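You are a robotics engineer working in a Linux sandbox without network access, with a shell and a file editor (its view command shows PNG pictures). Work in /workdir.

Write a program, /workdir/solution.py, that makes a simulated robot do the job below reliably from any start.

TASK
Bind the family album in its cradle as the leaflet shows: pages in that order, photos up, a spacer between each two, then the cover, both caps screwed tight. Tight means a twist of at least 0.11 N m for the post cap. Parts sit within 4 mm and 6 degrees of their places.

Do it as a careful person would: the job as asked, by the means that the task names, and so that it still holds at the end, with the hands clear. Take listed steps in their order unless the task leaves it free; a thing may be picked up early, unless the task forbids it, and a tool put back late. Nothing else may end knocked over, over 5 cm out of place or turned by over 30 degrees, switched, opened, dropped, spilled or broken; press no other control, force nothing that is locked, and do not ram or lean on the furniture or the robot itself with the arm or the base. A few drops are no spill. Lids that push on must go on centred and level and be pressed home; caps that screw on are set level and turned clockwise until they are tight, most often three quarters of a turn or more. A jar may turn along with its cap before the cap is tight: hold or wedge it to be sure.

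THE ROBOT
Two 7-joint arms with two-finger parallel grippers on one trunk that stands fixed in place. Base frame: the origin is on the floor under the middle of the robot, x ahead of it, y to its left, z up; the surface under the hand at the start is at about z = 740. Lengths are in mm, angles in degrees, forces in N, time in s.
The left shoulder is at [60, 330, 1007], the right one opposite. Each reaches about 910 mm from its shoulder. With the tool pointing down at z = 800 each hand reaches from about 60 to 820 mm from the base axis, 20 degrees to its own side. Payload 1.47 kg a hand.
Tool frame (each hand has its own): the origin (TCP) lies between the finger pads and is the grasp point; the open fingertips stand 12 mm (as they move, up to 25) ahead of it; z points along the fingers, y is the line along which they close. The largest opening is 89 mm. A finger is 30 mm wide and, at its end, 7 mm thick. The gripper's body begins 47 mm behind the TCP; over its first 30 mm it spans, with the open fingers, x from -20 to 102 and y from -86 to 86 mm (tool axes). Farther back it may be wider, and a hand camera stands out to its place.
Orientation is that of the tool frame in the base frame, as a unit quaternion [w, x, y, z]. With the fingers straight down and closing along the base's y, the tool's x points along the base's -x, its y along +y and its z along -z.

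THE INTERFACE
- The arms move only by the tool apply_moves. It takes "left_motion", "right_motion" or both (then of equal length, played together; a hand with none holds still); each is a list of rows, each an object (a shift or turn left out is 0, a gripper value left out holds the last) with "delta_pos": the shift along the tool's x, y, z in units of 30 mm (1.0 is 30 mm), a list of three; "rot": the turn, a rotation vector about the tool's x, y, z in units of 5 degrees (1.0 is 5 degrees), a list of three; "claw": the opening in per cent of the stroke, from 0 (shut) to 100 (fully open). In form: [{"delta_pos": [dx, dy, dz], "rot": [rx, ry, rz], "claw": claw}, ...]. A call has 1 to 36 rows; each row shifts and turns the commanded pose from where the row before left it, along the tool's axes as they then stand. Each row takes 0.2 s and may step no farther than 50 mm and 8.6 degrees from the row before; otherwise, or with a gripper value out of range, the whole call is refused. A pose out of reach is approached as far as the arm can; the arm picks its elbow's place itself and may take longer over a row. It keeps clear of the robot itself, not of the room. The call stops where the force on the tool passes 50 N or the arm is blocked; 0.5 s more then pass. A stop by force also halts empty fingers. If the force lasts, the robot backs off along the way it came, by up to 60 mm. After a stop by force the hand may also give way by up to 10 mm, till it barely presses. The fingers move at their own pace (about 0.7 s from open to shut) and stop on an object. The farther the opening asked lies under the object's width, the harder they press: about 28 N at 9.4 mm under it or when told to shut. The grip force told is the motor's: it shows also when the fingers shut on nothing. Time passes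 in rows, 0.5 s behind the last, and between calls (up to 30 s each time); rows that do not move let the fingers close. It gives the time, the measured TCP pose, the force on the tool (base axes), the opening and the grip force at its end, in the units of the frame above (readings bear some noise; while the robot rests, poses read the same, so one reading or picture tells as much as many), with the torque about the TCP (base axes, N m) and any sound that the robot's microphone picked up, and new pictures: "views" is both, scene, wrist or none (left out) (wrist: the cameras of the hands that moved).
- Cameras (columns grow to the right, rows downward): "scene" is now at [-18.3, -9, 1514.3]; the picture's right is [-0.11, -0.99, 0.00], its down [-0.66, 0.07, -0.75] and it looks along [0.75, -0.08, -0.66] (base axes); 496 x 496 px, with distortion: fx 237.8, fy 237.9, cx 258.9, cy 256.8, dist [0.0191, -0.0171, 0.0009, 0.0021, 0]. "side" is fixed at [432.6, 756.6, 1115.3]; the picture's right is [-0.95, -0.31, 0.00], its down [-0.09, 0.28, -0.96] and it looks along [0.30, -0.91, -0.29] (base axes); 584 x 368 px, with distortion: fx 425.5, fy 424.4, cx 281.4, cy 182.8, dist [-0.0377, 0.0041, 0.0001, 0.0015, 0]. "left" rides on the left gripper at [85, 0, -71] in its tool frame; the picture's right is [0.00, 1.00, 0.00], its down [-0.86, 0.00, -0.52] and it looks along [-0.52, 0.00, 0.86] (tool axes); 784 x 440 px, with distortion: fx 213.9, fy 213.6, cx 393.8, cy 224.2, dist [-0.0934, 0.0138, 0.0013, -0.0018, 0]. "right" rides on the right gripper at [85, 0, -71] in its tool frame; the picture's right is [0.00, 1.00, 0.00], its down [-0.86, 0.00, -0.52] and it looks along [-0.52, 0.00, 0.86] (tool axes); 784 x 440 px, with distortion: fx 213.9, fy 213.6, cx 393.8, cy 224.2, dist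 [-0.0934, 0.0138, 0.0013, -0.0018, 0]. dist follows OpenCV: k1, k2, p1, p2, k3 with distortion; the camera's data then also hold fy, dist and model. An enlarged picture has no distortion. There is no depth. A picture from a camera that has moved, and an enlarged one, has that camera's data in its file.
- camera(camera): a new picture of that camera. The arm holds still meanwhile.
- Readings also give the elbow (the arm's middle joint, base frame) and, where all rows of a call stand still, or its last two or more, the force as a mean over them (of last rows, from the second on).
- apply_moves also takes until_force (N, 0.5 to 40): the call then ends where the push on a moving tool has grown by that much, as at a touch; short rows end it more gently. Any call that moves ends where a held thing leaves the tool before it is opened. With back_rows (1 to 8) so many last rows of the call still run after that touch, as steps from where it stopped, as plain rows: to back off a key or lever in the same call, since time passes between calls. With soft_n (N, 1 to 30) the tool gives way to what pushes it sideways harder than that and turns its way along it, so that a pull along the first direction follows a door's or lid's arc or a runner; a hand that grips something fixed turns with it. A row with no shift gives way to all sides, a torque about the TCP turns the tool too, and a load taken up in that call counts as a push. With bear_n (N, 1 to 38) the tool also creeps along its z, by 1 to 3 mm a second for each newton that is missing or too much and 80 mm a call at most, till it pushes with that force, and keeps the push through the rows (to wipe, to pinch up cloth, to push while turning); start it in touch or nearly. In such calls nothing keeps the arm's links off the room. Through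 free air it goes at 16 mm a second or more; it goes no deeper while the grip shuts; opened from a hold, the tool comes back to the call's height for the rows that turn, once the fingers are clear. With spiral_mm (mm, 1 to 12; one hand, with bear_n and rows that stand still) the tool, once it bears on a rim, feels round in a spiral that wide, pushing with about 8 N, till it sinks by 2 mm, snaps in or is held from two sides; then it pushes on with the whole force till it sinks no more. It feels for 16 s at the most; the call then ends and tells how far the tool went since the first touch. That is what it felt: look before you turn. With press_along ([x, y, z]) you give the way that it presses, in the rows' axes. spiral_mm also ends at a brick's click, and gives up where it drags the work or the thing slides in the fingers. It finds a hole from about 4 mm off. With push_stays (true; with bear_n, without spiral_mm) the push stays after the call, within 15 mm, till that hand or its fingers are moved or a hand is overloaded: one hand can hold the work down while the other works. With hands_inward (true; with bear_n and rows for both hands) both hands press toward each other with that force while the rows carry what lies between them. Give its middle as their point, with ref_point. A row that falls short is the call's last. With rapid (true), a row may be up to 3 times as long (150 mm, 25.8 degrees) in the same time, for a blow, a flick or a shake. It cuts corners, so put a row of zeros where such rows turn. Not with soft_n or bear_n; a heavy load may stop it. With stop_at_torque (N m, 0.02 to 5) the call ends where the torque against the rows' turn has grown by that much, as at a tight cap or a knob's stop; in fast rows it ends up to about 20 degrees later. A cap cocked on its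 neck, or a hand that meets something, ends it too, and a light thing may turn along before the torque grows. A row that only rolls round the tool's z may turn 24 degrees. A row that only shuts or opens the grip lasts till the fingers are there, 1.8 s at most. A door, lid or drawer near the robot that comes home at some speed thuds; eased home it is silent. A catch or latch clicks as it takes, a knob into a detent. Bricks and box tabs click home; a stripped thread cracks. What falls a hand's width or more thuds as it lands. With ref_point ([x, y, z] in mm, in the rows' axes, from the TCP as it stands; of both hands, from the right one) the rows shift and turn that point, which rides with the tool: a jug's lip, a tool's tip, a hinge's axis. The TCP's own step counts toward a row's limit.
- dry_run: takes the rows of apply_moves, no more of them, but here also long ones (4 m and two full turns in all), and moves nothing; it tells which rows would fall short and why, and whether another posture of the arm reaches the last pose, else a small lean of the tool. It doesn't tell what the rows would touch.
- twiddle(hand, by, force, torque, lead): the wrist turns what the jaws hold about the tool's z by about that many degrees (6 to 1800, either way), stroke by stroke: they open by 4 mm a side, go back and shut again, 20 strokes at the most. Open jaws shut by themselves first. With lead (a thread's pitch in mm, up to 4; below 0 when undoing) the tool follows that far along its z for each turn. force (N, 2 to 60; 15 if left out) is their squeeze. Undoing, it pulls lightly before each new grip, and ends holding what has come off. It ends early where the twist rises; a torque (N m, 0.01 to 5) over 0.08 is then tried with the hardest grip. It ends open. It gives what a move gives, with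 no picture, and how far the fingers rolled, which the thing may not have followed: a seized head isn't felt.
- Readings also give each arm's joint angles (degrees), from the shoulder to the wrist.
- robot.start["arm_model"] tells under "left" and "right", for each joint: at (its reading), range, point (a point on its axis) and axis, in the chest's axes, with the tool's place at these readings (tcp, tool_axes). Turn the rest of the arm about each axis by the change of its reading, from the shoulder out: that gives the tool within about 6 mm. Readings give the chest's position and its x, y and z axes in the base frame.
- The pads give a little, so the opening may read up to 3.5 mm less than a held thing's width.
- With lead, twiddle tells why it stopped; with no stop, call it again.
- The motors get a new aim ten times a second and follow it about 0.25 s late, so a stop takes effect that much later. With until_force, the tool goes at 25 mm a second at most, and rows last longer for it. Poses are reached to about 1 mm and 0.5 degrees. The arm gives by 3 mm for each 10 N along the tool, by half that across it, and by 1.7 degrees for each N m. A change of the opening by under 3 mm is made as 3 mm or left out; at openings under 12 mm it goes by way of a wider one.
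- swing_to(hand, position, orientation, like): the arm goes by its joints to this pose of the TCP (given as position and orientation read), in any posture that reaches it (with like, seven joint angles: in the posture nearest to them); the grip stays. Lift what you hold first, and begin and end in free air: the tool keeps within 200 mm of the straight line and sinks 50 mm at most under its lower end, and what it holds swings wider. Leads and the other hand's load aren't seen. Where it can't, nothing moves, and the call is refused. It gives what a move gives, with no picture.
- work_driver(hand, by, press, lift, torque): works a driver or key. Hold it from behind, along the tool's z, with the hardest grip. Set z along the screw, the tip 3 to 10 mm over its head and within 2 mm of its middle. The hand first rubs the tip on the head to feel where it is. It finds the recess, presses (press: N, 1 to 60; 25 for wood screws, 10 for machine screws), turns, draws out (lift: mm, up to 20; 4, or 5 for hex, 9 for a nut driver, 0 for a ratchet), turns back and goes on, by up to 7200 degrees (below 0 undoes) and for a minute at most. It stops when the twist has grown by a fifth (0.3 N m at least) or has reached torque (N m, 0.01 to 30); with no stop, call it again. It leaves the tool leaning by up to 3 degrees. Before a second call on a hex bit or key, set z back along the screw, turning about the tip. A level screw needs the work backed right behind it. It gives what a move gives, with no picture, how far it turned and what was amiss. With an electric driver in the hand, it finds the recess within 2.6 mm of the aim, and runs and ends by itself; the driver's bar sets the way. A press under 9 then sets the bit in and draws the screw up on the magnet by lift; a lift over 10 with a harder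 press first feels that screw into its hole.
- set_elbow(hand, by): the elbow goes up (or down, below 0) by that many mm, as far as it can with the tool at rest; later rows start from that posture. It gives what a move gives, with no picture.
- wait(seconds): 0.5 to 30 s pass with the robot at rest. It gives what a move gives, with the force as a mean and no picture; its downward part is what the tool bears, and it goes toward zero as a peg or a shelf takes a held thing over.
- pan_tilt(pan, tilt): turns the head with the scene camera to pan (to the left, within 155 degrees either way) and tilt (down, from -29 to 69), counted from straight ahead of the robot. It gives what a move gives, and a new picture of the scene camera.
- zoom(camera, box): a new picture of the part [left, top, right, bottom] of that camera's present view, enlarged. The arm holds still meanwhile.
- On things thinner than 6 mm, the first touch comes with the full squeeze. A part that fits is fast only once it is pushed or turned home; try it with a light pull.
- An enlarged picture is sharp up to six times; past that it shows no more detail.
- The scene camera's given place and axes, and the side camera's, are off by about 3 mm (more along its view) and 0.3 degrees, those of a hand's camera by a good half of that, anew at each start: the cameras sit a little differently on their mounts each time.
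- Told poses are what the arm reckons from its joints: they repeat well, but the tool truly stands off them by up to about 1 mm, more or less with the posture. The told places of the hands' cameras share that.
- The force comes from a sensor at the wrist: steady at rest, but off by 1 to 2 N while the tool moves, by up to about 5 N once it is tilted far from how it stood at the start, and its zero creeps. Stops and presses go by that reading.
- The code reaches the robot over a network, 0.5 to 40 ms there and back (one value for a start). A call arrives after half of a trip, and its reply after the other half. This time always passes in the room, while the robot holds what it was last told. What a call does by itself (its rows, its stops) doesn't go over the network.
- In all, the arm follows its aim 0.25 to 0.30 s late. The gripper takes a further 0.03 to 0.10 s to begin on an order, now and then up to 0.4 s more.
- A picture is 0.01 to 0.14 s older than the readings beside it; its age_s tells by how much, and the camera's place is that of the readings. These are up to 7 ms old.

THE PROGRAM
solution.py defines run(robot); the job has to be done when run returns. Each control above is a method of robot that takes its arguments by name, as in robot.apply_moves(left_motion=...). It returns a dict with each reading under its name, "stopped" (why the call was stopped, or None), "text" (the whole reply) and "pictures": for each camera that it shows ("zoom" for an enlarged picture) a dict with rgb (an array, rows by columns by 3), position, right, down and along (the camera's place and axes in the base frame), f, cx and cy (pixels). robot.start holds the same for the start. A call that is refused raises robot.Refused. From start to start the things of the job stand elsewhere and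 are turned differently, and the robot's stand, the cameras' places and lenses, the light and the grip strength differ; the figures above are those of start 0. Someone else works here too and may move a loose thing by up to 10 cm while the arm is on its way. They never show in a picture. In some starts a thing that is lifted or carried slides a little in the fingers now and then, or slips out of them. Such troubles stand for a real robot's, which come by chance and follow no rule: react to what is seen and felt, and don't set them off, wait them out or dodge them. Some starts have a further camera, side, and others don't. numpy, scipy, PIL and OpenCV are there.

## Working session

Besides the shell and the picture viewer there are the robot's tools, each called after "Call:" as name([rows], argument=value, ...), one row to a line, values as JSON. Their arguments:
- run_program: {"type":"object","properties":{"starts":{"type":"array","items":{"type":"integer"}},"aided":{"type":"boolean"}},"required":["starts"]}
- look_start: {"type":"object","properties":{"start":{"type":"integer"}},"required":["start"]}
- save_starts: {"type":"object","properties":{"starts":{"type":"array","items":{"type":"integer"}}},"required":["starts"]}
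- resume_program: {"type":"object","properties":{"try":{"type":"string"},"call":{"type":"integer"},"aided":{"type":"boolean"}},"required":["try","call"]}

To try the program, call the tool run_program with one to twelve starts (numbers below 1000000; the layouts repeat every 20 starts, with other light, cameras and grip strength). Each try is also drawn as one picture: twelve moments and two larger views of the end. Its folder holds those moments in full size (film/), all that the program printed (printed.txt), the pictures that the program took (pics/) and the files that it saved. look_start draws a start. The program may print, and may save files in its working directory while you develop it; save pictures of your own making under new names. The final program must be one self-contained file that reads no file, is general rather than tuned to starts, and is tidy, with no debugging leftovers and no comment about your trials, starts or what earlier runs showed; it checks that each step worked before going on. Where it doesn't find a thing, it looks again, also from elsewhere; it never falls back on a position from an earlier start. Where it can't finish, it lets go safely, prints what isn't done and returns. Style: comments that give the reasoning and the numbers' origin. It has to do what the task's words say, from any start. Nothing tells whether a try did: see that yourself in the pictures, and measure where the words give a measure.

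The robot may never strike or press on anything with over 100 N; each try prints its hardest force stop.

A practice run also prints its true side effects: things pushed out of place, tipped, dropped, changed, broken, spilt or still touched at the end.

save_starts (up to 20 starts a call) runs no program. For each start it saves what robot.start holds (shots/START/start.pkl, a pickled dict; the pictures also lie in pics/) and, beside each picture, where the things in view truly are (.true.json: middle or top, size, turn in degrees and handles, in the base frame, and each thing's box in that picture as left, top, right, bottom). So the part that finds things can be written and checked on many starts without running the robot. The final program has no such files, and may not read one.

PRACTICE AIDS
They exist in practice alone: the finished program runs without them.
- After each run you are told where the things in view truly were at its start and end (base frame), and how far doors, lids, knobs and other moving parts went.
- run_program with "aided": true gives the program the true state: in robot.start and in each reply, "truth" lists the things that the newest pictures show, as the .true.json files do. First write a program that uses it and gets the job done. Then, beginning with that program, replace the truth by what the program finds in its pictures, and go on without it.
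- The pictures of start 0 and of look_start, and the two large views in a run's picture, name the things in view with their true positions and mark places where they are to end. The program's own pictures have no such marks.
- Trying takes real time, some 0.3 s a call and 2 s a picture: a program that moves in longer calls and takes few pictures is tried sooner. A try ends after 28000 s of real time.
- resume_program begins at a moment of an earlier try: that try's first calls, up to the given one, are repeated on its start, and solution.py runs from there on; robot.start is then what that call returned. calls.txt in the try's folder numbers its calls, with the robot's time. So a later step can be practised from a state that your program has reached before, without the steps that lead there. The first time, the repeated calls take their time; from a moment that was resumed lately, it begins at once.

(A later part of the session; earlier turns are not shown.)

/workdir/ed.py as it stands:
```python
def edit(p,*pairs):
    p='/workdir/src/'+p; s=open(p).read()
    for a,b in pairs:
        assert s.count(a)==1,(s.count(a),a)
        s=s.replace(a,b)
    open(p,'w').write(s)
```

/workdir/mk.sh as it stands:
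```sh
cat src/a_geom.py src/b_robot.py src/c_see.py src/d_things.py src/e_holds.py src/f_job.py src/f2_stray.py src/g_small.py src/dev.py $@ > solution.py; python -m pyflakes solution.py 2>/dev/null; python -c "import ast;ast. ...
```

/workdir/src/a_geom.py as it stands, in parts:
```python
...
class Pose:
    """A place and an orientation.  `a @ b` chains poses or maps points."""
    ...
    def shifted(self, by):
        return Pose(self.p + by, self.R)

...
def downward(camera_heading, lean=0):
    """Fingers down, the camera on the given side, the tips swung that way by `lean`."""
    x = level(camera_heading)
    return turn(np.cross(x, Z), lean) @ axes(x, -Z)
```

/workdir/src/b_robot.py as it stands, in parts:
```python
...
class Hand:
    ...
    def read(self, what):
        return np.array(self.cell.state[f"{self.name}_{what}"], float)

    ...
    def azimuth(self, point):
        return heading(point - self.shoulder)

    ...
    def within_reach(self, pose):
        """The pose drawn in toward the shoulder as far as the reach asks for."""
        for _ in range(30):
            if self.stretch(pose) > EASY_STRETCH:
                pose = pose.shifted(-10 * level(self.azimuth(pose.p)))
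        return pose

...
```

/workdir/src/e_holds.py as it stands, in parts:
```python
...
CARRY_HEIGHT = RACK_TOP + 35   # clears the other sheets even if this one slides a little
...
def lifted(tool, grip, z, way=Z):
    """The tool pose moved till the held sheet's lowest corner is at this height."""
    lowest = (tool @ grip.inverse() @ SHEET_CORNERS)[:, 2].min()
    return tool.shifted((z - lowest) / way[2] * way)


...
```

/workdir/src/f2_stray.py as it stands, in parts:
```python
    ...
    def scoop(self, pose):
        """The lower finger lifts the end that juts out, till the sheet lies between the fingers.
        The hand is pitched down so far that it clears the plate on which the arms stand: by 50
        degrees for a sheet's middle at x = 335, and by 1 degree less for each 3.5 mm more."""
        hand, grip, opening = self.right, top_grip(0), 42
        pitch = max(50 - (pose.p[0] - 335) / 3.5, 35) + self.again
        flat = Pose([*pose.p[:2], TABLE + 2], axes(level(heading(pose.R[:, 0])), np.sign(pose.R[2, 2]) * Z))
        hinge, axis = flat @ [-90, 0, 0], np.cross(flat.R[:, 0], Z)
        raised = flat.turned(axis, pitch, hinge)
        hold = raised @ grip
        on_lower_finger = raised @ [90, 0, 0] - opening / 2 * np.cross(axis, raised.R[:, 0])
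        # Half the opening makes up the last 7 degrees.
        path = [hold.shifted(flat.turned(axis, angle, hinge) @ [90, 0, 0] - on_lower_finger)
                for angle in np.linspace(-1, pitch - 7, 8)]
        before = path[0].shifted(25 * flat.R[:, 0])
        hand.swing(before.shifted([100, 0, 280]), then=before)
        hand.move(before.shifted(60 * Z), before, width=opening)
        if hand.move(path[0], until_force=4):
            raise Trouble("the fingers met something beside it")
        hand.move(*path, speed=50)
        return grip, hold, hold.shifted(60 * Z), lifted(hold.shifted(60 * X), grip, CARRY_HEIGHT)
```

```bash
cd /workdir && cat src/e_holds.py src/dev.py src/drop.py src/res.py src/case.py src/x12.py src/x14.py; cat sl.sh s2.sh lg.sh; tail -30 runs/086_start322/log.txt | cut -c1-260
```

```text
# ---------------------------------------------------------------- holds

LAY_TILT = 9   # free end up, so that the lower finger (12.5 thick) clears the stack

# The left hand holds a sheet by its near edge, on the bare part beside the small photo.
# Its tip lies deep enough for the sheet to balance on that finger and on its bound end.
SIDE_GRIP = Pose([45, -31, 0], turn(Z, -12) @ axes(-X, Y)).backed(TIP)
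CARRY_HEIGHT = RACK_TOP + 35   # clears the other sheets even if this one slides a little
HANDOVER = Pose([520, -40, TABLE + 295], axes(Z, Y))   # upright between the arms, holes down


def right_grip(x, y, slant):
    """The right hand's hold on a sheet: from the free end, or slanted toward the bare side."""
    return Pose([x, y, 0], turn(Z, -slant) @ axes(Y, -X)).backed(TIP)


def top_grip(slant):
    """The hold for carrying: 22 mm deep, beside the photos."""
    return right_grip(68 + slant ** 2 / 125, -25, slant)


def lifted(tool, grip, z, way=Z):
    """The tool pose moved till the held sheet's lowest corner is at this height."""
    lowest = (tool @ grip.inverse() @ SHEET_CORNERS)[:, 2].min()
    return tool.shifted((z - lowest) / way[2] * way)


def plan_draw(hand, sheet):
    """How to draw a sheet: the hold, and the tool's poses at the grip, out of the slot
    and over the rack.  The sheet is first stood nearly upright, so that it would fall
    back into its slot.  Where the arm is too short to lift it straight up, the hold
    slants, the sheet is tipped forward, and it turns in its plane as it rises."""
    lean = np.degrees(np.arcsin(sheet.R[2, 2]))
    foot, plans = (sheet @ SHEET_CORNERS)[:, 2].min(), []
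    for tip, slant in itertools.product((0, 1.5, 3, 4), (0, 12, -12, 25, -25)):
        grip = top_grip(slant)
        tipped = sheet.turned(sheet.R[:, 1], min(2 - tip - lean, 0), sheet @ [-90, 0, 0])
        up, across, normal = tipped.R.T
        hold = tipped @ grip
        for lift, swing, shift in itertools.product(
                (45, 34), (0, 30, -30, 60, -60, 80, -80), (0, 50, -50, 100, -100)):
            free = hold.shifted(lift * up)   # the slots are 26 deep
            out = lifted(free.turned(normal, -swing).shifted(shift * across), grip, CARRY_HEIGHT, up)
            path = [free.toward(out, share) for share in np.linspace(0, 1, 7)]
            dips = any(lifted(pose, grip, foot - 3 + lift).p[2] > pose.p[2] for pose in path)
            if dips or abs(slant + swing) > 95:
                continue
            strain = max(hand.stretch(pose) for pose in path + [hold, HANDOVER @ grip]) - EASY_STRETCH + 8
            cost = (3 * max(strain, 0) + tip ** 2 + abs(slant) / 3 + abs(swing) / 8
                    + abs(shift) / 25 - lift / 2)
            plans.append((cost, grip, hold, free, out))
    return min(plans, key=lambda plan: plan[0])[1:]


def overhead(hand, point, height):
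    """The tool pose from which its camera looks straight down on a point."""
    R = downward(hand.azimuth(point), 31)
    return Pose(point + height * Z - R @ LENS, R)


def pinch(point, camera_heading, lean, ahead=0):
    """Fingers down with their lowest corner at the point's height, and the middle of
    their 32 mm wide ends `ahead` of it."""
    middle = point + ahead * level(camera_heading) + 15 * abs(np.sin(np.radians(lean))) * Z
    return Pose(middle, downward(camera_heading, lean)).backed(TIP)


def rods(pose, radius, *lines):
    """Obstacles for the fingers: level lines (x, y, x, y in a pose's frame), so thick."""
    return [(*(pose @ [[x0, y0, 0], [x1, y1, 0]])[:, :2], radius) for x0, y0, x1, y1 in lines]


def clearance(points, obstacles):
    """The least level distance from the points to the obstacles."""
    points, gaps = np.reshape(points, (-1, 3))[:, :2], [np.inf]
    for a, b, radius in obstacles:
        share = np.clip((points - a) @ (b - a) / ((b - a) @ (b - a) + 1e-6), 0, 1)
        gaps.append(np.linalg.norm(points - a - np.outer(share, b - a), axis=1).min() - radius)
    return min(gaps)


def room(tool, width, held, obstacles):
    """How far the fingers' ends (32 by 7) stay from obstacles as they shut on a part."""
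    return clearance(tool @ [[x, side * y, TIP] for x in range(-16, 17, 4) for side in (-1, 1)
                             for y in np.linspace(held / 2, width / 2 + 7, 5)], obstacles)


def upright(pose, z):
    return Pose([*pose.p[:2], z], turn(Z, heading(pose.R[:, 0])))


class Sheet:
    """A page or the cover."""

    def __init__(self, name, colour, thickness):
        self.name, self.colour, self.thickness = name, colour, thickness
        self.shades = [tinted(colour, 0.8, 0.27),
                       tinted([min(colour[0] + 0.4, 5.5), *(0.4 * colour[1:])], 0.5, 0.2)]
        self.pose = None      # in the rack
        self.lost_at = None   # about where it is, once it has slipped out of a hand

    def tint(self, image):
        """Its colour on the leaflet, or that colour washed out by strong light."""
        return np.maximum(*(shade(image) for shade in self.shades))

# ---- development hooks
import pickle as _pk, sys as _sys
np.set_printoptions(precision=2,suppress=True,linewidth=170)
_N=[0]; _look=Cell.look; _call=Cell.call
def _look2(self,camera,points,margin):
    v=_look(self,camera,points,margin); _N[0]+=1
    tag='%03d_%s'%(_N[0],globals().get('TAG') or _sys._getframe(1).f_code.co_name); globals()['TAG']=None
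    cv2.imwrite(tag+'.jpg',v.rgb[:,:,::-1],[1,95])
    _pk.dump(dict(pic=self.state['pictures']['zoom'],points=np.array(points),pose=(v.pose.p,v.pose.R),camera=camera,state={k:x for k,x in self.state.items() if k not in('pictures','arm_model','text')}),open(tag+'.pkl','wb'))
    v.tag=tag
    return v
Cell.look=_look2
_LOG=open('log.txt','w'); _C=[0]
def _call2(self,control,**a):
    _C[0]+=1
    r=_call(self,control,**a)
    h=a.get('hand') or ('left' if 'left_motion' in a else 'right' if 'right_motion' in a else None)
    if h:
        s=self.state; f=_sys._getframe(1); names=[]
        while f and len(names)<3:
            if f.f_code.co_name not in('move','grip'): names.append('%s:%d'%(f.f_code.co_name,f.f_lineno))
            f=f.f_back
        _LOG.write('%d t%.0f %s %s p%s q%s F%s T%s w%.1f g%.0f %s %s %s\n'%(_C[0],s['time'],h[0],names[0]+'<'+names[1],s[h+'_position'],[round(x) for x in s[h+'_joint angles']],s[h+'_ft_force'],s[h+'_ft_torque'],s[h+'_width'],s[h+'_grasp_force'],('like%s'%[round(x) for x in a['like']]) if 'like' in a else '',r['stopped'] or '',{k:v for k,v in r.items() if 'sound' in k or 'hear' in k} or '')); _LOG.flush()
    return r
Cell.call=_call2
def tag(t): globals()['TAG']=t
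def DBG(*a):
    f=_sys._getframe(1)
    _LOG.write('   #%d %s: %s\n'%(_N[0],f.f_code.co_name,' '.join('%.2f'%x if isinstance(x,(float,np.floating)) else ('p%s r%s'%(x.p,Rotation.from_matrix(x.R).as_rotvec(degrees=True).round(1)) if isinstance(x,Pose) else str(x)) for x in a))); _LOG.flush()

# practice harness: let sheets go in mid-carry
DROPS={}; _call3=Cell.call; _JOB=[None]
def _dropcall(self,control,**a):
    job=_JOB[0]
    f=_sys._getframe(2)
    if job and control=='apply_moves' and 'right_motion' in a and f.f_code.co_name=='carry':
        k=5-len(job.sheets); stage=1 if len(f.f_locals['poses'])==10 else 0 if f.f_locals['pace'].get('speed')==100 else -5
        if k in DROPS and int(DROPS[k])==stage:
            share=DROPS.pop(k)%1; rows=a['right_motion']; j=int(share*len(rows))
            rows=[dict(r) for r in rows[:j+3]]
            rows[j]['claw']=9; rows+=[{}]*(j+3-len(rows))
            r=_call3(self,control,right_motion=rows)
            r=_call3(self,control,right_motion=[{'claw':0}])
            r=dict(r); r['stopped']='DROPPED %d at %.2f'%(k,stage+share)
            return r
    return _call3(self,control,**a)
Cell.call=_dropcall
_init=Job.__init__
def _init2(self,robot):
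    _init(self,robot); _JOB[0]=self
    self.rng=np.random.default_rng(int(abs(sum(robot.start['pictures']['scene']['position']))*1000)%100000)
    plan_drops(self)
Job.__init__=_init2
def plan_drops(job): pass

_ARM={'left': {'at': [35.34, -10.09, 4.09, 109.71, 0.73, 80.35, -140.74], 'range': [[-175.0, 175.0], [-116.0, 118.0], [-175.0, 175.0], [-3.0, 181.0], [-175.0, 175.0], [-95.0, 178.0], [-175.0, 175.0]], 'point': [[60.0, 330.0, 0.0], [60.0, 330.0, 0.0], [18.1, 359.7, 288.5], [58.0, 326.8, 297.6], [328.9, 104.2, 316.7], [328.9, 104.2, 316.7], [387.8, 56.1, 219.7]], 'axis': [[0.0, 0.0, -1.0], [0.5784, 0.8157, 0.0], [0.1429, -0.1013, -0.9845], [0.6343, 0.773, 0.0125], [-0.7635, 0.6237, 0.1675], [0.6327, 0.7744, -0.0001], [0.0, 0.0002, 1.0]], 'slides': [False, False, False, False, False, False, False], 'tcp': [387.8, 56.1, 69.9], 'tool_axes': [[-1.0, -0.0003, 0.0], [-0.0003, 1.0, -0.0002], [0.0, -0.0002, -1.0]]}, 'right': {'at': [-68.7, -30.0, 44.82, 126.85, 21.3, 76.41, 146.72], 'range': [[-175.0, 175.0], [-116.0, 118.0], [-175.0, 175.0], [-3.0, 181.0], [-175.0, 175.0], [-95.0, 178.0], [-175.0, 175.0]], 'point': [[60.0, -330.0, 0.0], [60.0, -330.0, 0.0], [6.8, -193.5, 253.7], [53.0, -210.1, 272.4], [361.1, -378.3, 261.9], [361.1, -378.3, 261.9], [424.6, -419.8, 164.8]], 'axis': [[0.0, 0.0, 1.0], [0.9317, 0.3633, 0.0], [-0.1817, 0.4659, 0.866], [0.4391, 0.8264, -0.3525], [0.813, -0.5325, -0.2355], [0.548, 0.8365, 0.0007], [-0.0001, 0.0009, -1.0]], 'slides': [False, False, False, False, False, False, False], 'tcp': [424.6, -419.7, 15.0], 'tool_axes': [[-1.0, -0.001, 0.0001], [-0.001, 1.0, 0.0009], [-0.0001, 0.0009, -1.0]]}}
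def resumed(robot):
    st=dict(robot.start); st['arm_model']=_ARM
    st['pictures']={c:robot.camera(camera=c)['pictures'][c] for c in ('scene','left','right')}
    class R:
        start=st
        def __getattr__(self,k): return getattr(robot,k)
    return Job(R())
def tr(job,*names):
    return [(t['name'],t.get('centre'),t.get('yaw'),t.get('size')) for t in job.cell.state.get('truth',[]) if any(n in t['name'] for n in names)]
CASES={(320, 0): [739.8, -435.3, 1021.5, 84.8], (320, 1): [740.8, -435.8, 1021.4, 124.5], (320, 2): [740.3, -435.8, 1021.3, 158.4], (320, 3): [740.2, -436.5, 1021.3, 191.5], (320, 4): [740.4, -436.1, 1021.7, 230.8], (321, 0): [590.8, -445.6, 1020.4, 80.4], (321, 1): [590.4, -445.8, 1020.7, 112.2], (321, 2): [590.3, -445.8, 1020.6, 146.2], (321, 3): [589.9, -445.7, 1021.2, 180.7], (322, 0): [517.3, -407.8, 1021.1, 87.2], (322, 1): [516.6, -407.9, 1020.5, 117.0], (322, 2): [517.5, -408.0, 1019.7, 151.1], (322, 3): [516.8, -408.4, 1020.6, 184.0], (323, 0): [598.8, -303.2, 1020.4, 80.4], (323, 1): [598.5, -302.6, 1020.1, 117.7], (323, 2): [598.1, -303.2, 1020.5, 153.0], (323, 4): [598.3, -303.1, 1020.1, 217.3], (324, 0): [736.5, -322.2, 1020.5, 85.3], (324, 1): [736.3, -322.9, 1021.4, 122.9], (324, 3): [736.6, -322.5, 1021.1, 181.6], (324, 4): [736.6, -322.6, 1020.7, 220.2], (325, 0): [659.1, -478.3, 1020.3, 79.4], (325, 1): [658.5, -478.0, 1020.4, 109.9], (325, 4): [657.3, -478.5, 1020.3, 201.4], (328, 0): [727.6, -335.8, 1020.8, 91.4], (328, 1): [728.2, -336.6, 1021.2, 130.7], (328, 2): [727.9, -335.9, 1021.3, 164.4], (330, 0): [633.9, -314.4, 1020.3, 83.8], (330, 1): [633.2, -314.9, 1020.6, 119.5], (330, 3): [633.8, -314.6, 1020.3, 176.8], (332, 0): [575.5, -375.5, 1021.2, 85.2], (332, 1): [576.4, -375.8, 1020.7, 122.5], (332, 3): [575.6, -376.3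, 1020.7, 198.0], (332, 4): [575.7, -376.5, 1020.5, 229.0], (339, 0): [689.4, -415.0, 1020.2, 87.3], (339, 1): [689.1, -415.2, 1020.4, 123.3], (339, 2): [689.0, -416.1, 1019.9, 160.0], (339, 4): [688.4, -416.9, 1021.4, 219.7]}
import glob as _g, re as _re
def restore(robot,f):
    job=resumed(robot); s=_pk.load(open(f,'rb'))
    job.sheets=[Sheet(n,c,COVER if 'cover' in n else PAGE) for n,c,p in s['known']]
    for sh,(n,c,p) in zip(job.sheets,s['known']): sh.pose=p and Pose(*p)
    job.spine=Pose(*s['spine']); job.rack=s['rack'][0]; job.sheets[0].lost_at=s['last']; job.sheets[0].pose=None
    cal=[[float(x) for x in _re.search(r'\[([^\]]*)\]',l).group(1).split()] for l in open(f.rsplit('/',1)[0]+'/log.txt') if 'calibrate: [' in l]
    job.left.mount_error=np.array(cal[0][3:]); job.right.mount_error=np.array(cal[-1][3:])
    return job
def fetch(job):
    sheet=job.sheets[0]
    if not job.sheet_offered: job.draw_sheet(sheet)
    job.pass_sheet(sheet)
def run(robot):
    CASE=min(CASES,key=lambda c: np.abs(np.array(CASES[c])-[*robot.start['right_position'],robot.start['time']]).sum()); print(CASE)
    job=restore(robot,'/workdir/runs/056_start%d/stray%d.pk'%CASE); job.again=1
    job.attempt=lambda n,s,f=job.attempt: few(job,n,s); print("done",job.attempt("sheet",lambda: fetch(job)))
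def few(job,name,step):
    for job.again in range(1,3):
        try: step(); return True
        except Trouble as w: print(w); DBG('TROUBLE',w)
        job.clear(keep_sheet=True)
    return False
def run(robot):
    job=restore(robot,'/workdir/runs/056_start322/stray0.pk'); hand=job.right
    job.sheets[0].lost_at=np.array([323,-12,742.]); job.table_edge=273.8; job.again=1
    hand.rise(900); print(few(job,'s',lambda: fetch(job)))
grep -v -e swing_once -e views_round -e rise $1/log.txt | sed 's/ q\[[^]]*\]//; s/<[a-z_]*:[0-9]*//; s/(right hand): //; s/stopped in row.*as was asked.*/TOUCH/; s/; the commanded.*//; s/ T\[[^]]*\]//' | cut -c1-${2:-150}
sh sl.sh $1 150 | grep -v 'right_way\|see_stray: [0-9]\|slide: p\|feel_edge:[0-9]\|unload' | awk '/slide:/{n++; if(n%4!=2&&n%4!=3)next} {print}' | sed 's/ r\[[^]]*\]//; s/ w0.0 g[0-9]*//' | head -${2:-40}
# lg.sh run from-pattern : compact log
awk -v p="$2" '$0~p{f=1} f' $1/log.txt | grep -v -e ' rise' -e ' swing' | sed 's/ q\[[^]]*\]//; s/<add_sheet:[0-9]*//; s/<run:[0-9]*//; s/(left hand): //; s/; the commanded.*//' | cut -c1-${3:-170}
27 t587 r swing_once:210<swing:218 p[218.6, -186.9, 1038.6] q[10, -59, -14, 158, -146, -57, 108] F[0.1, -0.2, 1.1] T[-0.09, 0.0, 0.02] w13.9 g0 like[-109, -104, 2, 162, 49, 166, -125]  
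28 t588 r views_round:1312<see_stray:1322 p[218.8, -186.9, 1038.6] q[10, -59, -14, 158, -146, -57, 108] F[0.3, -0.1, 1.0] T[-0.08, 0.01, 0.03] w88.8 g0   
30 t594 r swing_once:210<swing:218 p[353.7, -215.7, 1039.1] q[-11, -28, -1, 140, 45, 89, -120] F[0.3, -0.2, 1.1] T[-0.1, -0.05, 0.02] w88.8 g0 like[-12, -27, 0, 140, 45, 89, -120]  
31 t594 r views_round:1312<see_stray:1322 p[353.6, -215.6, 1038.9] q[-11, -28, -1, 140, 45, 89, -120] F[0.2, -0.1, 1.3] T[-0.12, -0.06, 0.01] w88.8 g0   
33 t596 r swing_once:210<swing:218 p[476.0, -150.3, 1038.8] q[0, 19, 6, 89, 34, 107, -133] F[0.3, -0.1, 1.2] T[-0.07, -0.09, 0.0] w88.8 g0 like[2, 19, 3, 89, 34, 107, -133]  
34 t597 r views_round:1312<see_stray:1322 p[476.0, -150.4, 1038.8] q[0, 19, 6, 89, 34, 107, -133] F[0.4, -0.1, 1.2] T[-0.07, -0.07, 0.01] w88.8 g0   
36 t598 r rise:293<park:930 p[475.9, -150.8, 1059.3] q[-1, 18, 6, 86, 34, 109, -131] F[0.0, -0.2, 1.1] T[-0.05, -0.1, -0.03] w88.8 g0   
37 t601 r swing_once:210<swing:218 p[329.4, -480.0, 1099.8] q[-31, -32, 1, 125, 1, 88, -30] F[0.3, 0.0, 1.1] T[-0.02, 0.03, -0.01] w88.8 g0 like[-29, -32, 0, 124, 0, 88, -29]  
   #7 see_stray: 4 0.68 p[332.95  -9.89 740.56] r[-179.6    0.4   -0.3] tilt 0.40
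   #7 right_way_round: 0.65 0.28 0.46 0.93
   #7 see_stray: p[332.95  -9.89 740.56] r[ -0.3  -0.6 179.7] [-1.    0.01 -0.  ] [-0.   -0.01  1.  ]
38 t609 r swing_once:210<swing:218 p[333.6, 16.0, 1033.3] q[112, -25, -38, 132, -56, 69, -172] F[0.7, -0.1, 0.9] T[-0.01, 0.13, 0.0] w88.8 g0 like[70, 13, 7, 146, -77, 39, -124]  
39 t611 r scoop:1461<reach_for_stray:1358 p[233.9, 15.5, 756.4] q[115, 16, -38, 147, -68, 29, -129] F[0.2, -0.4, 0.9] T[0.03, 0.07, 0.05] w42.0 g0   
40 t613 r scoop:1462<reach_for_stray:1358 p[258.9, 15.6, 756.5] q[112, 17, -40, 146, -71, 27, -130] F[0.4, -0.3, 0.9] T[0.02, 0.08, 0.03] w42.0 g0   
41 t618 r scoop:1464<reach_for_stray:1358 p[312.8, 15.3, 888.8] q[111, -10, -44, 145, -64, 47, -155] F[0.2, -0.3, 1.1] T[0.01, 0.1, 0.02] w42.0 g1   
42 t619 r draw_sheet:1142<fetch:1877 p[312.8, 15.3, 890.3] q[111, -10, -44, 144, -64, 47, -155] F[0.3, -0.5, 0.9] T[0.03, 0.09, 0.04] w8.4 g1   
43 t620 r draw_sheet:1143<fetch:1877 p[312.9, 15.4, 890.4] q[111, -10, -44, 144, -64, 47, -155] F[0.4, -0.3, 1.0] T[-0.03, 0.03, 0.07] w1.9 g25   
44 t622 r carry:273<draw_sheet:1146 p[312.1, 14.8, 950.5] q[110, -19, -39, 141, -60, 58, -162] F[0.5, -0.4, 0.5] T[0.04, 0.13, 0.03] w1.9 g24   
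45 t624 r carry:273<draw_sheet:1147 p[372.8, 15.4, 1113.1] q[141, -42, -54, 118, -70, 94, -175] F[0.4, -0.5, 0.7] T[0.04, 0.12, 0.05] w1.9 g24   
46 t625 r rise:293<draw_sheet:1151 p[372.5, 15.4, 1170.9] q[168, -62, -48, 107, -88, 126, -175] F[0.3, -0.4, 1.1] T[0.04, 0.15, 0.03] w1.9 g24   
47 t626 r arrive:260<rise:293 p[373.0, 15.5, 1171.6] q[168, -62, -48, 107, -88, 126, -175] F[0.5, -0.4, 1.0] T[0.04, 0.15, 0.04] w1.9 g24   
50 t627 r swing:222<draw_sheet:1152 p[373.8, 14.6, 1171.7] q[169, -63, -48, 107, -89, 127, -175] F[0.3, -0.3, 0.8] T[0.02, 0.12, 0.03] w1.9 g24   
   #7 few: TROUBLE the right hand did not get to [ 455.  -22. 1172.]: 89 mm and 0 degrees short
51 t628 r rise:293<put_back:279 p[373.9, 14.5, 1171.6] q[169, -63, -48, 107, -89, 127, -175] F[0.2, -0.3, 0.8] T[0.02, 0.11, 0.02] w1.9 g24   
52 t631 r put_back:280<unload:885 p[310.9, 15.1, 945.9] q[161, -70, -66, 139, -91, 110, -151] F[0.6, -0.2, 0.9] T[0.02, 0.15, 0.02] w1.9 g24   
53 t634 r put_back:281<unload:885 p[311.5, 15.4, 889.4] q[162, -71, -75, 142, -97, 106, -147] F[0.5, -0.5, 1.6] T[-0.05, -0.01, 0.06] w1.9 g24  stopped in row 2 (right hand): the force on the tool changed by as much as was asked; the commanded pose now lies on
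54 t635 r unload:888<clear:878 p[311.3, 15.4, 889.2] q[161, -71, -74, 142, -97, 106, -147] F[0.1, -0.7, 0.8] T[0.06, 0.05, 0.06] w10.1 g0   
55 t637 r unload:889<clear:878 p[268.6, 15.1, 945.0] q[165, -68, -64, 140, -86, 111, -145] F[0.3, -0.4, 1.1] T[0.03, 0.1, 0.04] w10.1 g0   
56 t638 r rise:293<park:930 p[269.6, 14.8, 1060.4] q[161, -57, -52, 128, -74, 113, -154] F[0.2, -0.5, 1.5] T[0.04, 0.12, 0.04] w10.1 g0   
57 t643 r swing_once:210<swing:218 p[330.0, -479.8, 1099.8] q[-30, -32, 0, 124, 0, 88, -29] F[0.4, -0.5, 1.3] T[0.06, 0.06, 0.0] w10.1 g0 like[-29, -32, 0, 124, 0, 88, -29]  
```

```bash
cd /workdir && python - <<'E'
from ed import edit
edit('f2_stray.py',("""        return grip, hold, hold.shifted(60 * Z), lifted(hold.shifted(60 * X), grip, CARRY_HEIGHT)""",
"""        # Then it is to hang plumb, turned so that the last joint keeps off its ends.
        over, roll = hold.p + 80 * X, np.clip(hand.read("joint angles")[6], -110, 110)
        plumb = lifted(Pose(over, downward(hand.azimuth(over) - roll)), grip, CARRY_HEIGHT)
        return grip, hold, hold.shifted(70 * Z), hand.within_reach(plumb)"""))
E
sh mk.sh src/res.py src/case.py src/x12.py src/x14.py; cat src/g_small.py
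```

```text
    # ------------------------------------------------------------ spacers and caps

    def support(self, point):
        """The height of what lies under a point: the album, the tray's floor or the table."""
        x, y, _ = self.spine.inverse() @ point
        if abs(x) < 70 and -168 < y < 20:
            return self.stack_top
        if np.abs((self.tray.inverse() @ point)[:2]).max() < 100:
            return TRAY_FLOOR
        return TABLE

    def lookouts(self):
        """Where to look for a small part: the tray, then the table all round.  After
        trouble the album comes first, since nothing may be left lying on it."""
        album = self.spine.at_height(self.stack_top) @ [0, -50, 0]
        if self.again:
            yield album
        yield self.tray.p
        for view in itertools.islice(self.overviews(), 2):
            self.tray = self.see_tray(view) or self.tray
            yield self.tray.p
        for x, y in ((-130, 120), (-130, 330), (60, 420), (60, 140), (-130, -80)):
            yield np.array([album[0] + x, album[1] + y, TABLE])

    def find_parts(self, finder):
        """Look down with the left hand, spot by spot, till the finder sees parts."""
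        hand = self.left
        if self.again:
            self.view_album()
        self.park(self.right)
        for spot in self.lookouts():
            lookout = overhead(hand, spot, 260)
            if hand.aim.R[2, 2] > -0.6:
                self.park(hand)
            hand.rise(lookout.p[2])
            hand.move(lookout, width=STROKE)
            view = self.cell.look("left", spot, 170)
            found = finder(view, spot)
            if found:
                if np.linalg.norm((found[0].p - self.tray.p)[:2]) < 200:
                    tray = locate(view, TRAY, self.tray, 100, 30, 4, (4, 4, 0, 0, 0, 3), pale_wood)
                    self.tray = tray or self.tray
                return found
        raise Trouble("it cannot be found")

    def roomiest(self, grasps, width, held, others):
        """Of grasps in their order of liking, the first that keeps 3 mm off the tray's rim
        and rails and off other parts; after trouble, farther."""
        rim = [(-97, s, 97, s) for s in (-97, 97)] + [(s, -97, s, 97) for s in (-97, 97)]
        rails = [(x, -94, x, 94) for x in RAILS]
        obstacles = rods(self.tray, 3, *rim) + rods(self.tray, 4, *rails) + others
        return max(grasps, key=lambda grasp: min(room(grasp, width, held, obstacles), 3 + self.again))

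    def pick(self, part, grasp, width, least_depth):
        """Take a small part with the left hand; tells how deep its fingers got."""
        hand = self.left
        hand.move(grasp.shifted(14 * Z), speed=80)
        if hand.move(grasp, until_force=4):
            hand.move(hand.aim.shifted(3 * Z), hand.aim.shifted(0.3 * Z))
        depth = part.p[2] - (hand.pose @ [[-15, 0, TIP], [15, 0, TIP]])[:, 2].min()
        DBG(depth)
        if depth < least_depth:
            raise Trouble("the fingers met something beside it")
        hand.grip(0)
        self.check_hold(hand, width)
        hand.load, hand.way_back = hand.pose.inverse() @ part, [hand.aim]
        hand.carry(hand.aim.shifted(25 * Z), speed=60)
        hand.rise(POST_TIP + 60)
        hand.way_back.append(hand.aim)
        self.check_hold(hand, width)
        return depth

    def see_spacers(self, view, spot):
        """Grey bars; their holes tell them from the fingers and from shadows."""
        found = []
        for score, pose in scan(view, STRIP, Pose(spot + SPACER * Z), 170, 2.5, spread(90, 2.5), GREY, count=6):
            pose, share = refine(view, STRIP, pose, (3, 3, 6, 0, 0, 3), 5, GREY)
            DBG(score, share, pose, scan(view, HOLES, pose, 2, 0.7)[0][0])
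            if score > 0.35 and share > 0.75 and scan(view, HOLES, pose, 2, 0.7)[0][0] > 0.56:
                found.append(Pose(pose.p, turn(Z, (heading(pose.R[:, 0]) + 90) % 180 - 90)))
        return found

    def take_spacer(self):
        hand = self.left
        strip, *others = self.find_parts(self.see_spacers)
        others = [rod for other in others for rod in rods(other, SPACER_WIDTH / 2, (-58, 0, 58, 0))]

        def grasp(lean, shift=0):
            """Deep between the tray's rails, or else down to whatever it lies on."""
            point = strip @ [shift, 0, 0]
            point[2] = max(point[2] - SPACER - 7.5, self.support(point) + 0.3)
            return pinch(point, heading(strip.R[:, 0]), lean)

        lean = hand.least_lean(grasp, lambda lean: pinch(self.spine.p + 15 * Z, heading(self.spine.R[:, 0]), lean))
        hand.move(grasp(lean).shifted([-20, 0, 45]), width=36)
        view = self.cell.look("left", strip @ STRIP.rim, 20)
        strip = locate(view, HOLED_STRIP, strip, 12, 4, 1.5, (3, 3, 5, 0, 4, 3), GREY, least=0.35)
        if strip is None:
            raise Trouble("it has moved")
        on_rails = np.abs((strip @ PAIR)[:, 2] - RAIL_TOP - SPACER).max() < 2.5
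        if on_rails:
            strip = upright(strip, RAIL_TOP + SPACER)
        grasps = [grasp(lean, shift) for shift in sorted(spread(24, 3), key=abs)]
        best = self.roomiest(grasps, 36, SPACER_WIDTH, others)
        if self.pick(strip, best, SPACER_WIDTH, 1.5) > 6:
            if on_rails:
                self.vacant = self.tray.inverse() @ strip
        elif self.vacant is not None:
            place = self.tray @ Pose([RAILS.mean(), self.vacant.p[1], SPACER]) @ hand.load.inverse()
            hand.way_back = [place, place.shifted(12 * Z), place.at_height(hand.aim.p[2])]
            raise Trouble("it is held by the very tips, and goes back on the rails for a deeper grip")

    def see_held_spacer(self, reach):
        hand = self.left
        guess = hand.pose @ hand.load
        view = self.cell.look("left", guess @ STRIP.rim, 12)
        found = locate(view, HOLED_STRIP, guess, (reach, 2), 0, 1, (3, 1, 3, 0, 4, 1), GREY, guess.R, 0.3)
        if found is None:
            raise Trouble("it cannot be seen in the hand")
        hand.load = hand.pose.inverse() @ found

    def add_spacer(self):
        hand = self.left

        def place(z, x=0, y=0):
            return self.spine.at_height(z + SPACER) @ Pose([x, y, 0]) @ hand.load.inverse()

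        if self.let_go:
            self.let_go = False   # if this second look fails too, it is taken up again
            hand.move(overhead(hand, self.spine.p, 200), width=STROKE)
        else:
            self.take_spacer()
            lookout = place(POST_TIP + 30, -60, 24)
            hand.carry(lookout)
            self.see_posts("left", 12)
            self.see_held_spacer(10)
            self.line_up(place, lambda: self.see_held_spacer(5))
            # The fingertips stand up to 8 mm below it.
            hand.move(place(self.stack_top + 9), speed=15, until_force=3)
            if hand.pose.p[2] > place(POST_TIP - 2).p[2]:
                raise Trouble("it does not go over the posts")
            self.check_hold(hand, SPACER_WIDTH)
            hand.load, self.let_go = None, True
            hand.grip(SPACER_WIDTH + 5)
            hand.move(hand.aim.shifted(30 * Z), speed=80)
            hand.move(lookout.shifted(-14 * Y), width=60)
        self.check_stack(hand, STRIP, SPACER, GREY)

    def see_caps(self, view, spot):
        found = []
        top = self.support(spot) + CAP_HEIGHT
        for score, pose in scan(view, CAP, Pose(spot).at_height(top), 170, 2.5, tint=BRASS, count=4, apart=17):
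            pose, share = refine(view, CAP, pose, (3, 3, 0, 0, 0, 0), 4, BRASS)
            ray = pose.p - view.pose.p
            # On the cover it would lie higher, and so nearer to the camera.
            point = next(point for z in (self.stack_top, TRAY_FLOOR, TABLE)
                         for point in [view.pose.p + ray * (z + CAP_HEIGHT - view.pose.p[2]) / ray[2]]
                         if self.support(point) >= z)
            DBG(score, share, point)
            bound = any(np.linalg.norm((self.spine @ PAIR[i] - point)[:2]) < 12 for i in self.capped)
            if score > 0.45 and share > 0.65 and not bound:
                found.append(Pose(point))
        return found

    def see_cap_face(self, guess, reach):
        view = self.cell.look("left", guess.p, reach + 16)
        cap = locate(view, CAP, guess, reach, 0, 1, (2, 2, 0, 0, 0, 0), BRASS)
        if cap is None:
            raise Trouble("it is not where it was")
        return refine(view, CAP_FACE, cap, (1, 1, 0, 0, 0, 0), 1, BRASS)[0]

    def turning_lean(self, post):
        facing = self.left.azimuth(post)
        return self.left.least_lean(*[lambda lean, way=way: pinch(post, facing + way, lean, 8) for way in (-45, 45)])

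    def find_upright_cap(self):
        """A cap that stands bore down, and the other one as an obstacle.  From above, one
        that has fallen shows its bore or its oblong side; it is tipped on till it stands."""
        hand = self.left
        for _ in range(6):
            cap, *others = self.find_parts(self.see_caps)
            others = [rod for other in others for rod in rods(other, CAP_WIDTH / 2, (0, 0, 0, 0))]
            hand.move(overhead(hand, cap.p, 200))
            view = self.cell.look("left", cap.p, 30)
            round_, face = scan(view, CAP, cap, 8, 0.7, tint=BRASS)[0]
            oblong, side = scan(view, CAP_SIDE, cap, 8, 1, spread(90, 5), BRASS)[0]
            bore = scan(view, BORE, face, 1, 0.5)[0][0]
            DBG(round_, oblong, bore, face, side)
            if max(round_, oblong) < 0.4:
                raise Trouble("it has moved")
            if oblong > round_:
                self.tumble(side, (0, 180, 90, -90), others, lying=True)
            elif bore > 0.45:
                self.tumble(Pose(face.p, self.tray.R), sorted(spread(90, 15), key=abs), others)
            else:
                return face, others
        raise Trouble("it does not come to stand bore down")

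    def tumble(self, cap, ways, others, lying=False):
        """Take a cap, tip it forward by 75 degrees (its balance is at 61) and set it down on
        the tray's free floor.  One that lies wedged is taken by its faces and only moved there."""
        hand = self.left
        foot = cap.at_height(self.support(cap.p) + 0.5).p
        facing = hand.azimuth(foot)
        ways = [way for way in np.add(ways, heading(cap.R[:, 0])) if level(way) @ level(facing) > -0.5]

        def grasp(way, ahead):
            lean = hand.least_lean(lambda lean: pinch(foot, way, lean, ahead), least=-10)
            return pinch(foot, way, lean, ahead)

        best = self.roomiest([grasp(way, ahead) for way in ways for ahead in (6, 12, 0, -12)],
                             32, CAP_HEIGHT if lying else CAP_WIDTH, others)
        hand.move(best.shifted(50 * Z), width=32)
        by_faces = lying and abs(best.R[:, 1] @ cap.R[:, 0]) > 0.7
        self.pick(cap, best, CAP_HEIGHT if by_faces else CAP_WIDTH, 6)
        middle = best.inverse() @ (foot + ((CAP_WIDTH if lying else CAP_HEIGHT) / 2 - 0.5) * Z)
        spots = self.tray.at_height(TRAY_FLOOR + 11.5) @ [[-52, y, 0] for y in (0, 45, -45)]
        spot = max(spots, key=lambda spot: min([60] + [np.linalg.norm(spot[:2] - rod[0]) for rod in others]))
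        along = heading(self.tray.R[:, 0])
        tipped = downward(along + 90) if by_faces else downward(along, 65)
        place = Pose(spot - tipped @ middle, tipped)
        hand.carry(place.shifted(80 * Z), place.shifted(25 * Z))
        hand.move(place, until_force=3)
        hand.load = None
        hand.grip(hand.width + 8)
        hand.move(hand.aim.shifted(45 * Z), pinch(spot + 130 * Z, along, 10), speed=120)
        self.park(hand)

    def take_cap(self, post):
        """The cap sits 8 mm behind the fingers' middle, where there is room for that."""
        hand = self.left
        cap, others = self.find_upright_cap()
        along = hand.azimuth(cap.p) if self.support(cap.p) != TRAY_FLOOR else heading(self.tray.R[:, 0])

        def grasp(lean, way=0, ahead=8):
            return pinch(cap.p - (CAP_HEIGHT - 3) * Z, along + way, lean, ahead)

        def best():
            return self.roomiest([grasp(lean, way, ahead) for way in sorted(spread(90, 15), key=abs)
                                  for ahead in (8, 11, 0, -8, -11)], 32, CAP_WIDTH, others)

        lean = max(self.turning_lean(post), hand.least_lean(grasp))
        hand.move(best().shifted(40 * Z - 10 * level(along)), width=32)
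        cap = self.see_cap_face(cap, 8)
        grasp = best()
        self.pick(Pose(cap.p, turn(Z, heading(grasp.R[:, 0]))), grasp, CAP_WIDTH, 5)

    def see_held_cap(self):
        """It can only slide down between the pads, which its bearing from the camera shows."""
        hand = self.left
        guess = hand.pose @ hand.load
        found = locate(self.cell.look("left", guess.p, 22), CAP_FACE, guess, (6, 1.5), 0, 0.7,
                       (0, 1, 2, 0, 0, 0), None, guess.R[:, ::-1], 0.4)
        if found is None or (hand.pose.inverse() @ found.p)[2] > TIP - 1:
            raise Trouble("it has slid in the fingers")
        hand.load = hand.pose.inverse() @ found

    def set_cap(self, index):
        """The cap's bore takes the post from about 1 mm off and then sinks by 2.5 to 4.5 mm.
        A first touch beside the bore tells the tip's height; then feel for the bore."""
        hand = self.left
        facing = turn(Z, hand.azimuth(self.spine @ PAIR[index]))

        def place(z, off):
            post = Pose(self.spine @ PAIR[index] + facing @ off, facing)
            return post.at_height(z + CAP_HEIGHT) @ hand.load.inverse()

        def touch(off):
            """Where the cap's top comes to rest."""
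            hand.move(hand.aim.at_height(place(POST_TIP + 4, off).p[2]), place(POST_TIP + 3, off), speed=60)
            hand.move(place(POST_TIP - 7, off), speed=10, until_force=2.5)
            self.see_held_cap()
            return (hand.pose @ hand.load).p

        hand.carry(place(POST_TIP + 25, -50 * X))
        self.see_posts("left", 8, PAIR[index:index + 1])
        self.see_held_cap()
        hand.move(place(POST_TIP + 12, 5.5 * Y))
        on_tip = touch(5.5 * Y)[2]   # off toward a pad, where the push cannot tilt it
        high = on_tip - POST_TIP - CAP_HEIGHT
        DBG(high)
        if abs(high) > 3:
            self.riding = np.sign(PAIR[index, 0]) * (high > 0)
            raise Trouble(f"its post was felt {high:+.0f} mm off the right height")
        rings = [radius * level(way) for radius in (1.3, 2.4) for way in (180, 0, 120, 300, 60, 240)]
        for off in [0 * X] + rings:
            cap = touch(off - 0.6 * X)   # the view from beyond the post errs about so much
            DBG(off, on_tip - cap[2], cap - self.spine @ PAIR[index])
            if 1.5 < on_tip - cap[2] < 6:
                hand.load, self.let_go = None, True
                return cap
        raise Trouble("it does not go on its post")

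    def add_cap(self, index):
        hand = self.left
        post = self.spine @ PAIR[index]
        if self.let_go:
            self.let_go = False   # unless it is still there, it has to be fetched again
            self.view_album()
            self.park(self.right)
            top = (self.spine @ Pose(PAIR[index])).at_height(SHOULDER + CAP_HEIGHT + 1.5)
            hand.move(overhead(hand, top.p, 200), width=CAP_WIDTH + 8)
            axis, self.let_go = self.see_cap_face(top, 5).p, True
            hand.move(pinch(axis + 10 * Z, hand.azimuth(post), self.turning_lean(post), 8))
        else:
            if self.riding:
                side, self.riding = self.riding, 0
                self.push_off_fence(side)
            self.take_cap(post)
            axis = self.set_cap(index)
        self.tighten(axis)
        self.capped.append(index)
        hand.move(hand.aim.shifted(40 * Z), speed=80)

    def tighten(self, axis):
        """Turn clockwise, stroke by stroke, till the twist passes 0.125 N m twice running."""
        hand = self.left
        facing, lean = hand.azimuth(axis), self.turning_lean(Pose(axis).at_height(POST_TIP).p)
        axis = Pose(axis).at_height(self.stack_top + 3.5).p

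        def stroke(start, end):
            ways = np.linspace(start, end, int(abs(end - start) / 8) + 2)
            return [pinch(axis, facing + way, lean, 8) for way in ways]

        def way():
            return (heading(hand.aim.R[:, 0]) - facing + 180) % 360 - 180

        half = 60 if max(hand.stretch(pose) for pose in stroke(60, -60)) < EASY_STRETCH + 5 else 45
        stopped = False
        for _ in range(30):   # the thread takes a good four turns
            hand.grip(CAP_WIDTH + 8)
            hand.move(*stroke(way(), half), spin=43)
            hand.grip(0)
            self.check_hold(hand, CAP_WIDTH)
            before, stopped = stopped, hand.move(*stroke(half, -half)[1:], spin=43, stop_at_torque=0.125)
            DBG(_, stopped, way(), hand.read("ft_force"))
            if before and stopped and way() > half - 35:
                # The pads slide at 0.14 to 0.2 N m, so a last short pull cannot overdo it.
                hand.move(*stroke(way(), way() - 25)[1:], spin=43)
                hand.grip(CAP_WIDTH + 8)
                return
        raise Trouble("it does not get tight")


def run(robot):
    job = Job(robot)
    steps = [("reading the leaflet and finding the album", job.get_ready), ("page 1", job.add_sheet)]
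    for page in (2, 3, 4):
        steps += [(f"spacer {page - 1}", job.add_spacer), (f"page {page}", job.add_sheet)]
    # The far cap comes first: the hand reaches over the near post to turn it.
    steps += [("the cover", job.add_sheet), ("squaring the album in its cradle", job.square_up),
              ("the far cap", lambda: job.add_cap(1)), ("the near cap", lambda: job.add_cap(0)),
              ("the last check of the album's place", job.square_up)]
    while steps and job.attempt(*steps[0]):
        steps.pop(0)
    job.clear()
    print("Not done: " + "; ".join(name for name, _ in steps) if steps else "The album is bound.")
```

Call:
resume_program(try="081_start322", call=299)

```text
start 322: the program ran to its end; ended at 943 s after 228 calls; force stops 0; side effects: none; picture: runs/087_start322/film.png
truly, at the start (base frame, mm): album page middle [430.0, -271.0, 840.0], turned -9.0 degrees; spacer strip middle [522.0, 335.0, 756.0], turned -90.0 degrees; album page middle [513.0, -285.0, 840.0], turned -9.0 degrees; spacer strip middle [522.0, 280.0, 756.0], turned -90.0 degrees; album page middle [389.0, -264.0, 840.0], turned -9.0 degrees; spacer strip middle [522.0, 225.0, 756.0], turned -90.0 degrees; album page middle [473.0, -279.0, 840.0], turned -9.0 degrees; album cover middle [548.0, -291.0, 840.0], turned 170.0 degrees; post cap middle [432.0, 315.0, 750.0], turned 90.0 degrees; post cap middle [432.0, 245.0, 750.0], turned 90.0 degrees; album back middle [510.0, 20.0, 800.0], turned -90.0 degrees; binding cradle middle [510.0, 20.0, 765.0], turned -90.0 degrees; page rack middle [466.0, -277.0, 758.0], turned -99.0 degrees; album leaflet middle [790.0, 53.0, 873.0], turned -106.0 degrees; binding tray middle [500.0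, 280.0, 747.0], turned -90.0 degrees
truly, at the end (base frame, mm): album page middle [320.0, -59.0, 742.0], turned -171.0 degrees; spacer strip middle [522.0, 335.0, 756.0], turned -90.0 degrees; album page middle [513.0, -285.0, 840.0], turned -9.0 degrees; spacer strip middle [522.0, 280.0, 756.0], turned -90.0 degrees; album page middle [387.0, -275.0, 840.0], turned -9.0 degrees; spacer strip middle [522.0, 225.0, 756.0], turned -90.0 degrees; album page middle [473.0, -279.0, 840.0], turned -9.0 degrees; album cover middle [548.0, -291.0, 840.0], turned -14.0 degrees; post cap middle [432.0, 315.0, 750.0], turned 90.0 degrees; post cap middle [432.0, 245.0, 750.0], turned 90.0 degrees; page rack middle [466.0, -278.0, 758.0], turned -99.0 degrees; binding tray middle [500.0, 280.0, 747.0], turned -90.0 degrees
truly, parts that move: brown carton back bottom flap turns from 90 (shut) to 0 (open) degrees: 0 at the start, 0 to 0 on the way, 0 at the end
the right hand did not get to [ 495.  -40. 1187.]: stopped (right hand): the held thing left the tool; the commanded pose is now the measured one
it cannot be brought to the table's edge
False
```

```bash
cd /workdir && awk '/scoop/{f=1} f' runs/087_start322/log.txt | head -24 | cut -c1-230
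```

```text
15 t564 r scoop:1461<reach_for_stray:1358 p[225.8, 2.8, 757.1] q[125, 14, -50, 151, -71, 25, -129] F[0.0, 0.1, 0.9] T[-0.05, 0.05, -0.01] w42.0 g0   
16 t566 r scoop:1462<reach_for_stray:1358 p[250.1, 4.9, 757.1] q[122, 16, -51, 150, -74, 22, -130] F[0.3, -0.3, 0.9] T[0.0, 0.06, 0.02] w42.0 g0   
17 t571 r scoop:1464<reach_for_stray:1358 p[306.0, 7.9, 891.5] q[120, -17, -52, 147, -69, 50, -157] F[0.3, -0.2, 0.7] T[0.02, 0.08, 0.02] w42.5 g0   
18 t572 r draw_sheet:1142<fetch:1880 p[305.9, 8.0, 892.6] q[119, -18, -52, 147, -69, 50, -157] F[0.3, -0.5, 0.6] T[0.03, 0.07, 0.04] w8.4 g0   
19 t572 r draw_sheet:1143<fetch:1880 p[305.6, 8.3, 893.9] q[119, -18, -52, 147, -69, 50, -156] F[-0.7, -0.5, 2.7] T[0.1, 0.03, -0.17] w2.4 g24   
20 t574 r carry:273<draw_sheet:1146 p[306.3, 7.4, 963.2] q[118, -28, -45, 143, -64, 63, -165] F[0.3, -0.2, 0.5] T[0.01, 0.1, 0.02] w1.9 g24   
21 t579 r carry:273<draw_sheet:1147 p[386.4, 8.9, 1151.5] q[104, 1, -60, 86, 1, 93, -111] F[0.5, 0.1, 0.7] T[-0.02, 0.06, 0.0] w1.9 g24   
22 t580 r rise:293<draw_sheet:1151 p[387.1, 7.6, 1191.7] q[104, 9, -66, 74, 8, 102, -116] F[0.7, -0.5, 0.5] T[0.05, 0.09, -0.01] w1.9 g24   
23 t582 r swing_once:210<swing:218 p[437.9, -3.5, 1184.4] q[65, 12, -30, 68, 6, 102, -39] F[1.3, -1.1, 0.6] T[0.1, 0.15, 0.0] w0.0 g22 like[32, 17, 2, 58, -1, 105, 34] stopped (right hand): the held thing left the tool; the comman
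   #3 few: TROUBLE the right hand did not get to [ 495.  -40. 1187.]: stopped (right hand): the held thing left the tool; the commanded pose is now the measured one
24 t583 r unload:888<clear:878 p[436.3, -2.0, 1184.2] q[65, 12, -30, 68, 6, 102, -39] F[0.4, -0.2, 0.9] T[0.02, 0.05, 0.01] w7.9 g0   
25 t585 r unload:889<clear:878 p[435.5, -2.1, 1252.5] q[48, 30, -22, 24, 13, 126, -39] F[0.1, -0.2, 1.0] T[0.01, 0.0, -0.02] w7.9 g0   
26 t586 r rise:293<park:930 p[406.4, -28.1, 1255.0] q[65, 13, -33, 53, 8, 116, -40] F[0.3, -0.2, 0.9] T[0.03, 0.04, 0.0] w7.9 g0   
27 t589 r swing_once:210<swing:218 p[329.8, -480.3, 1099.9] q[-30, -32, 0, 125, 0, 88, -29] F[0.5, -0.2, 1.2] T[0.02, 0.09, -0.01] w7.9 g0 like[-29, -32, 0, 124, 0, 88, -29]  
30 t592 r swing_once:210<swing:218 p[330.7, -175.0, 1038.8] q[10, -66, 0, 168, 46, 51, -69] F[0.5, -0.2, 1.2] T[-0.11, 0.03, 0.05] w7.9 g0 like[10, -66, 0, 168, 46, 51, -69]  
31 t594 r views_round:1312<see_stray:1322 p[330.6, -174.8, 1039.0] q[10, -66, 0, 168, 46, 51, -69] F[0.4, -0.1, 1.4] T[-0.12, 0.05, 0.05] w88.8 g0   
33 t596 r swing_once:210<swing:218 p[466.8, -204.3, 1039.6] q[2, -6, -9, 121, 46, 84, -118] F[0.4, -0.2, 1.4] T[-0.12, -0.04, 0.02] w88.8 g0 like[1, -6, -8, 121, 47, 84, -118]  
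34 t596 r views_round:1312<see_stray:1322 p[466.4, -204.0, 1039.5] q[2, -6, -9, 121, 46, 84, -118] F[0.1, -0.3, 1.2] T[-0.09, -0.06, 0.0] w88.8 g0   
36 t597 r rise:293<park:930 p[466.2, -204.1, 1059.6] q[2, -7, -9, 119, 46, 86, -116] F[0.3, -0.2, 0.9] T[-0.09, -0.04, 0.03] w88.8 g0   
37 t600 r swing_once:210<swing:218 p[330.2, -480.9, 1100.1] q[-31, -32, 1, 124, 1, 88, -30] F[0.6, -0.2, 0.9] T[0.02, 0.09, -0.02] w88.8 g0 like[-29, -32, 0, 124, 0, 88, -29]  
   #6 see_stray: 3 0.66 p[479.07 -31.13 788.48] r[ -1.9  -2.5 152.6] tilt 2.29
   #6 right_way_round: 0.19 0.65 0.48 0.96
   #6 see_stray: p[479.07 -31.13 788.48] r[  1.8  -1.4 -27.4] [ 0.89 -0.46  0.02] [-0.03 -0.02  1.  ]
38 t606 r swing_once:210<swing:218 p[479.0, -30.4, 1050.0] q[39, 7, -4, 95, 1, 78, -55] F[0.7, -0.1, 1.0] T[0.0, 0.11, -0.01] w88.8 g0 like[40, 7, -5, 95, 1, 78, -55]  
```

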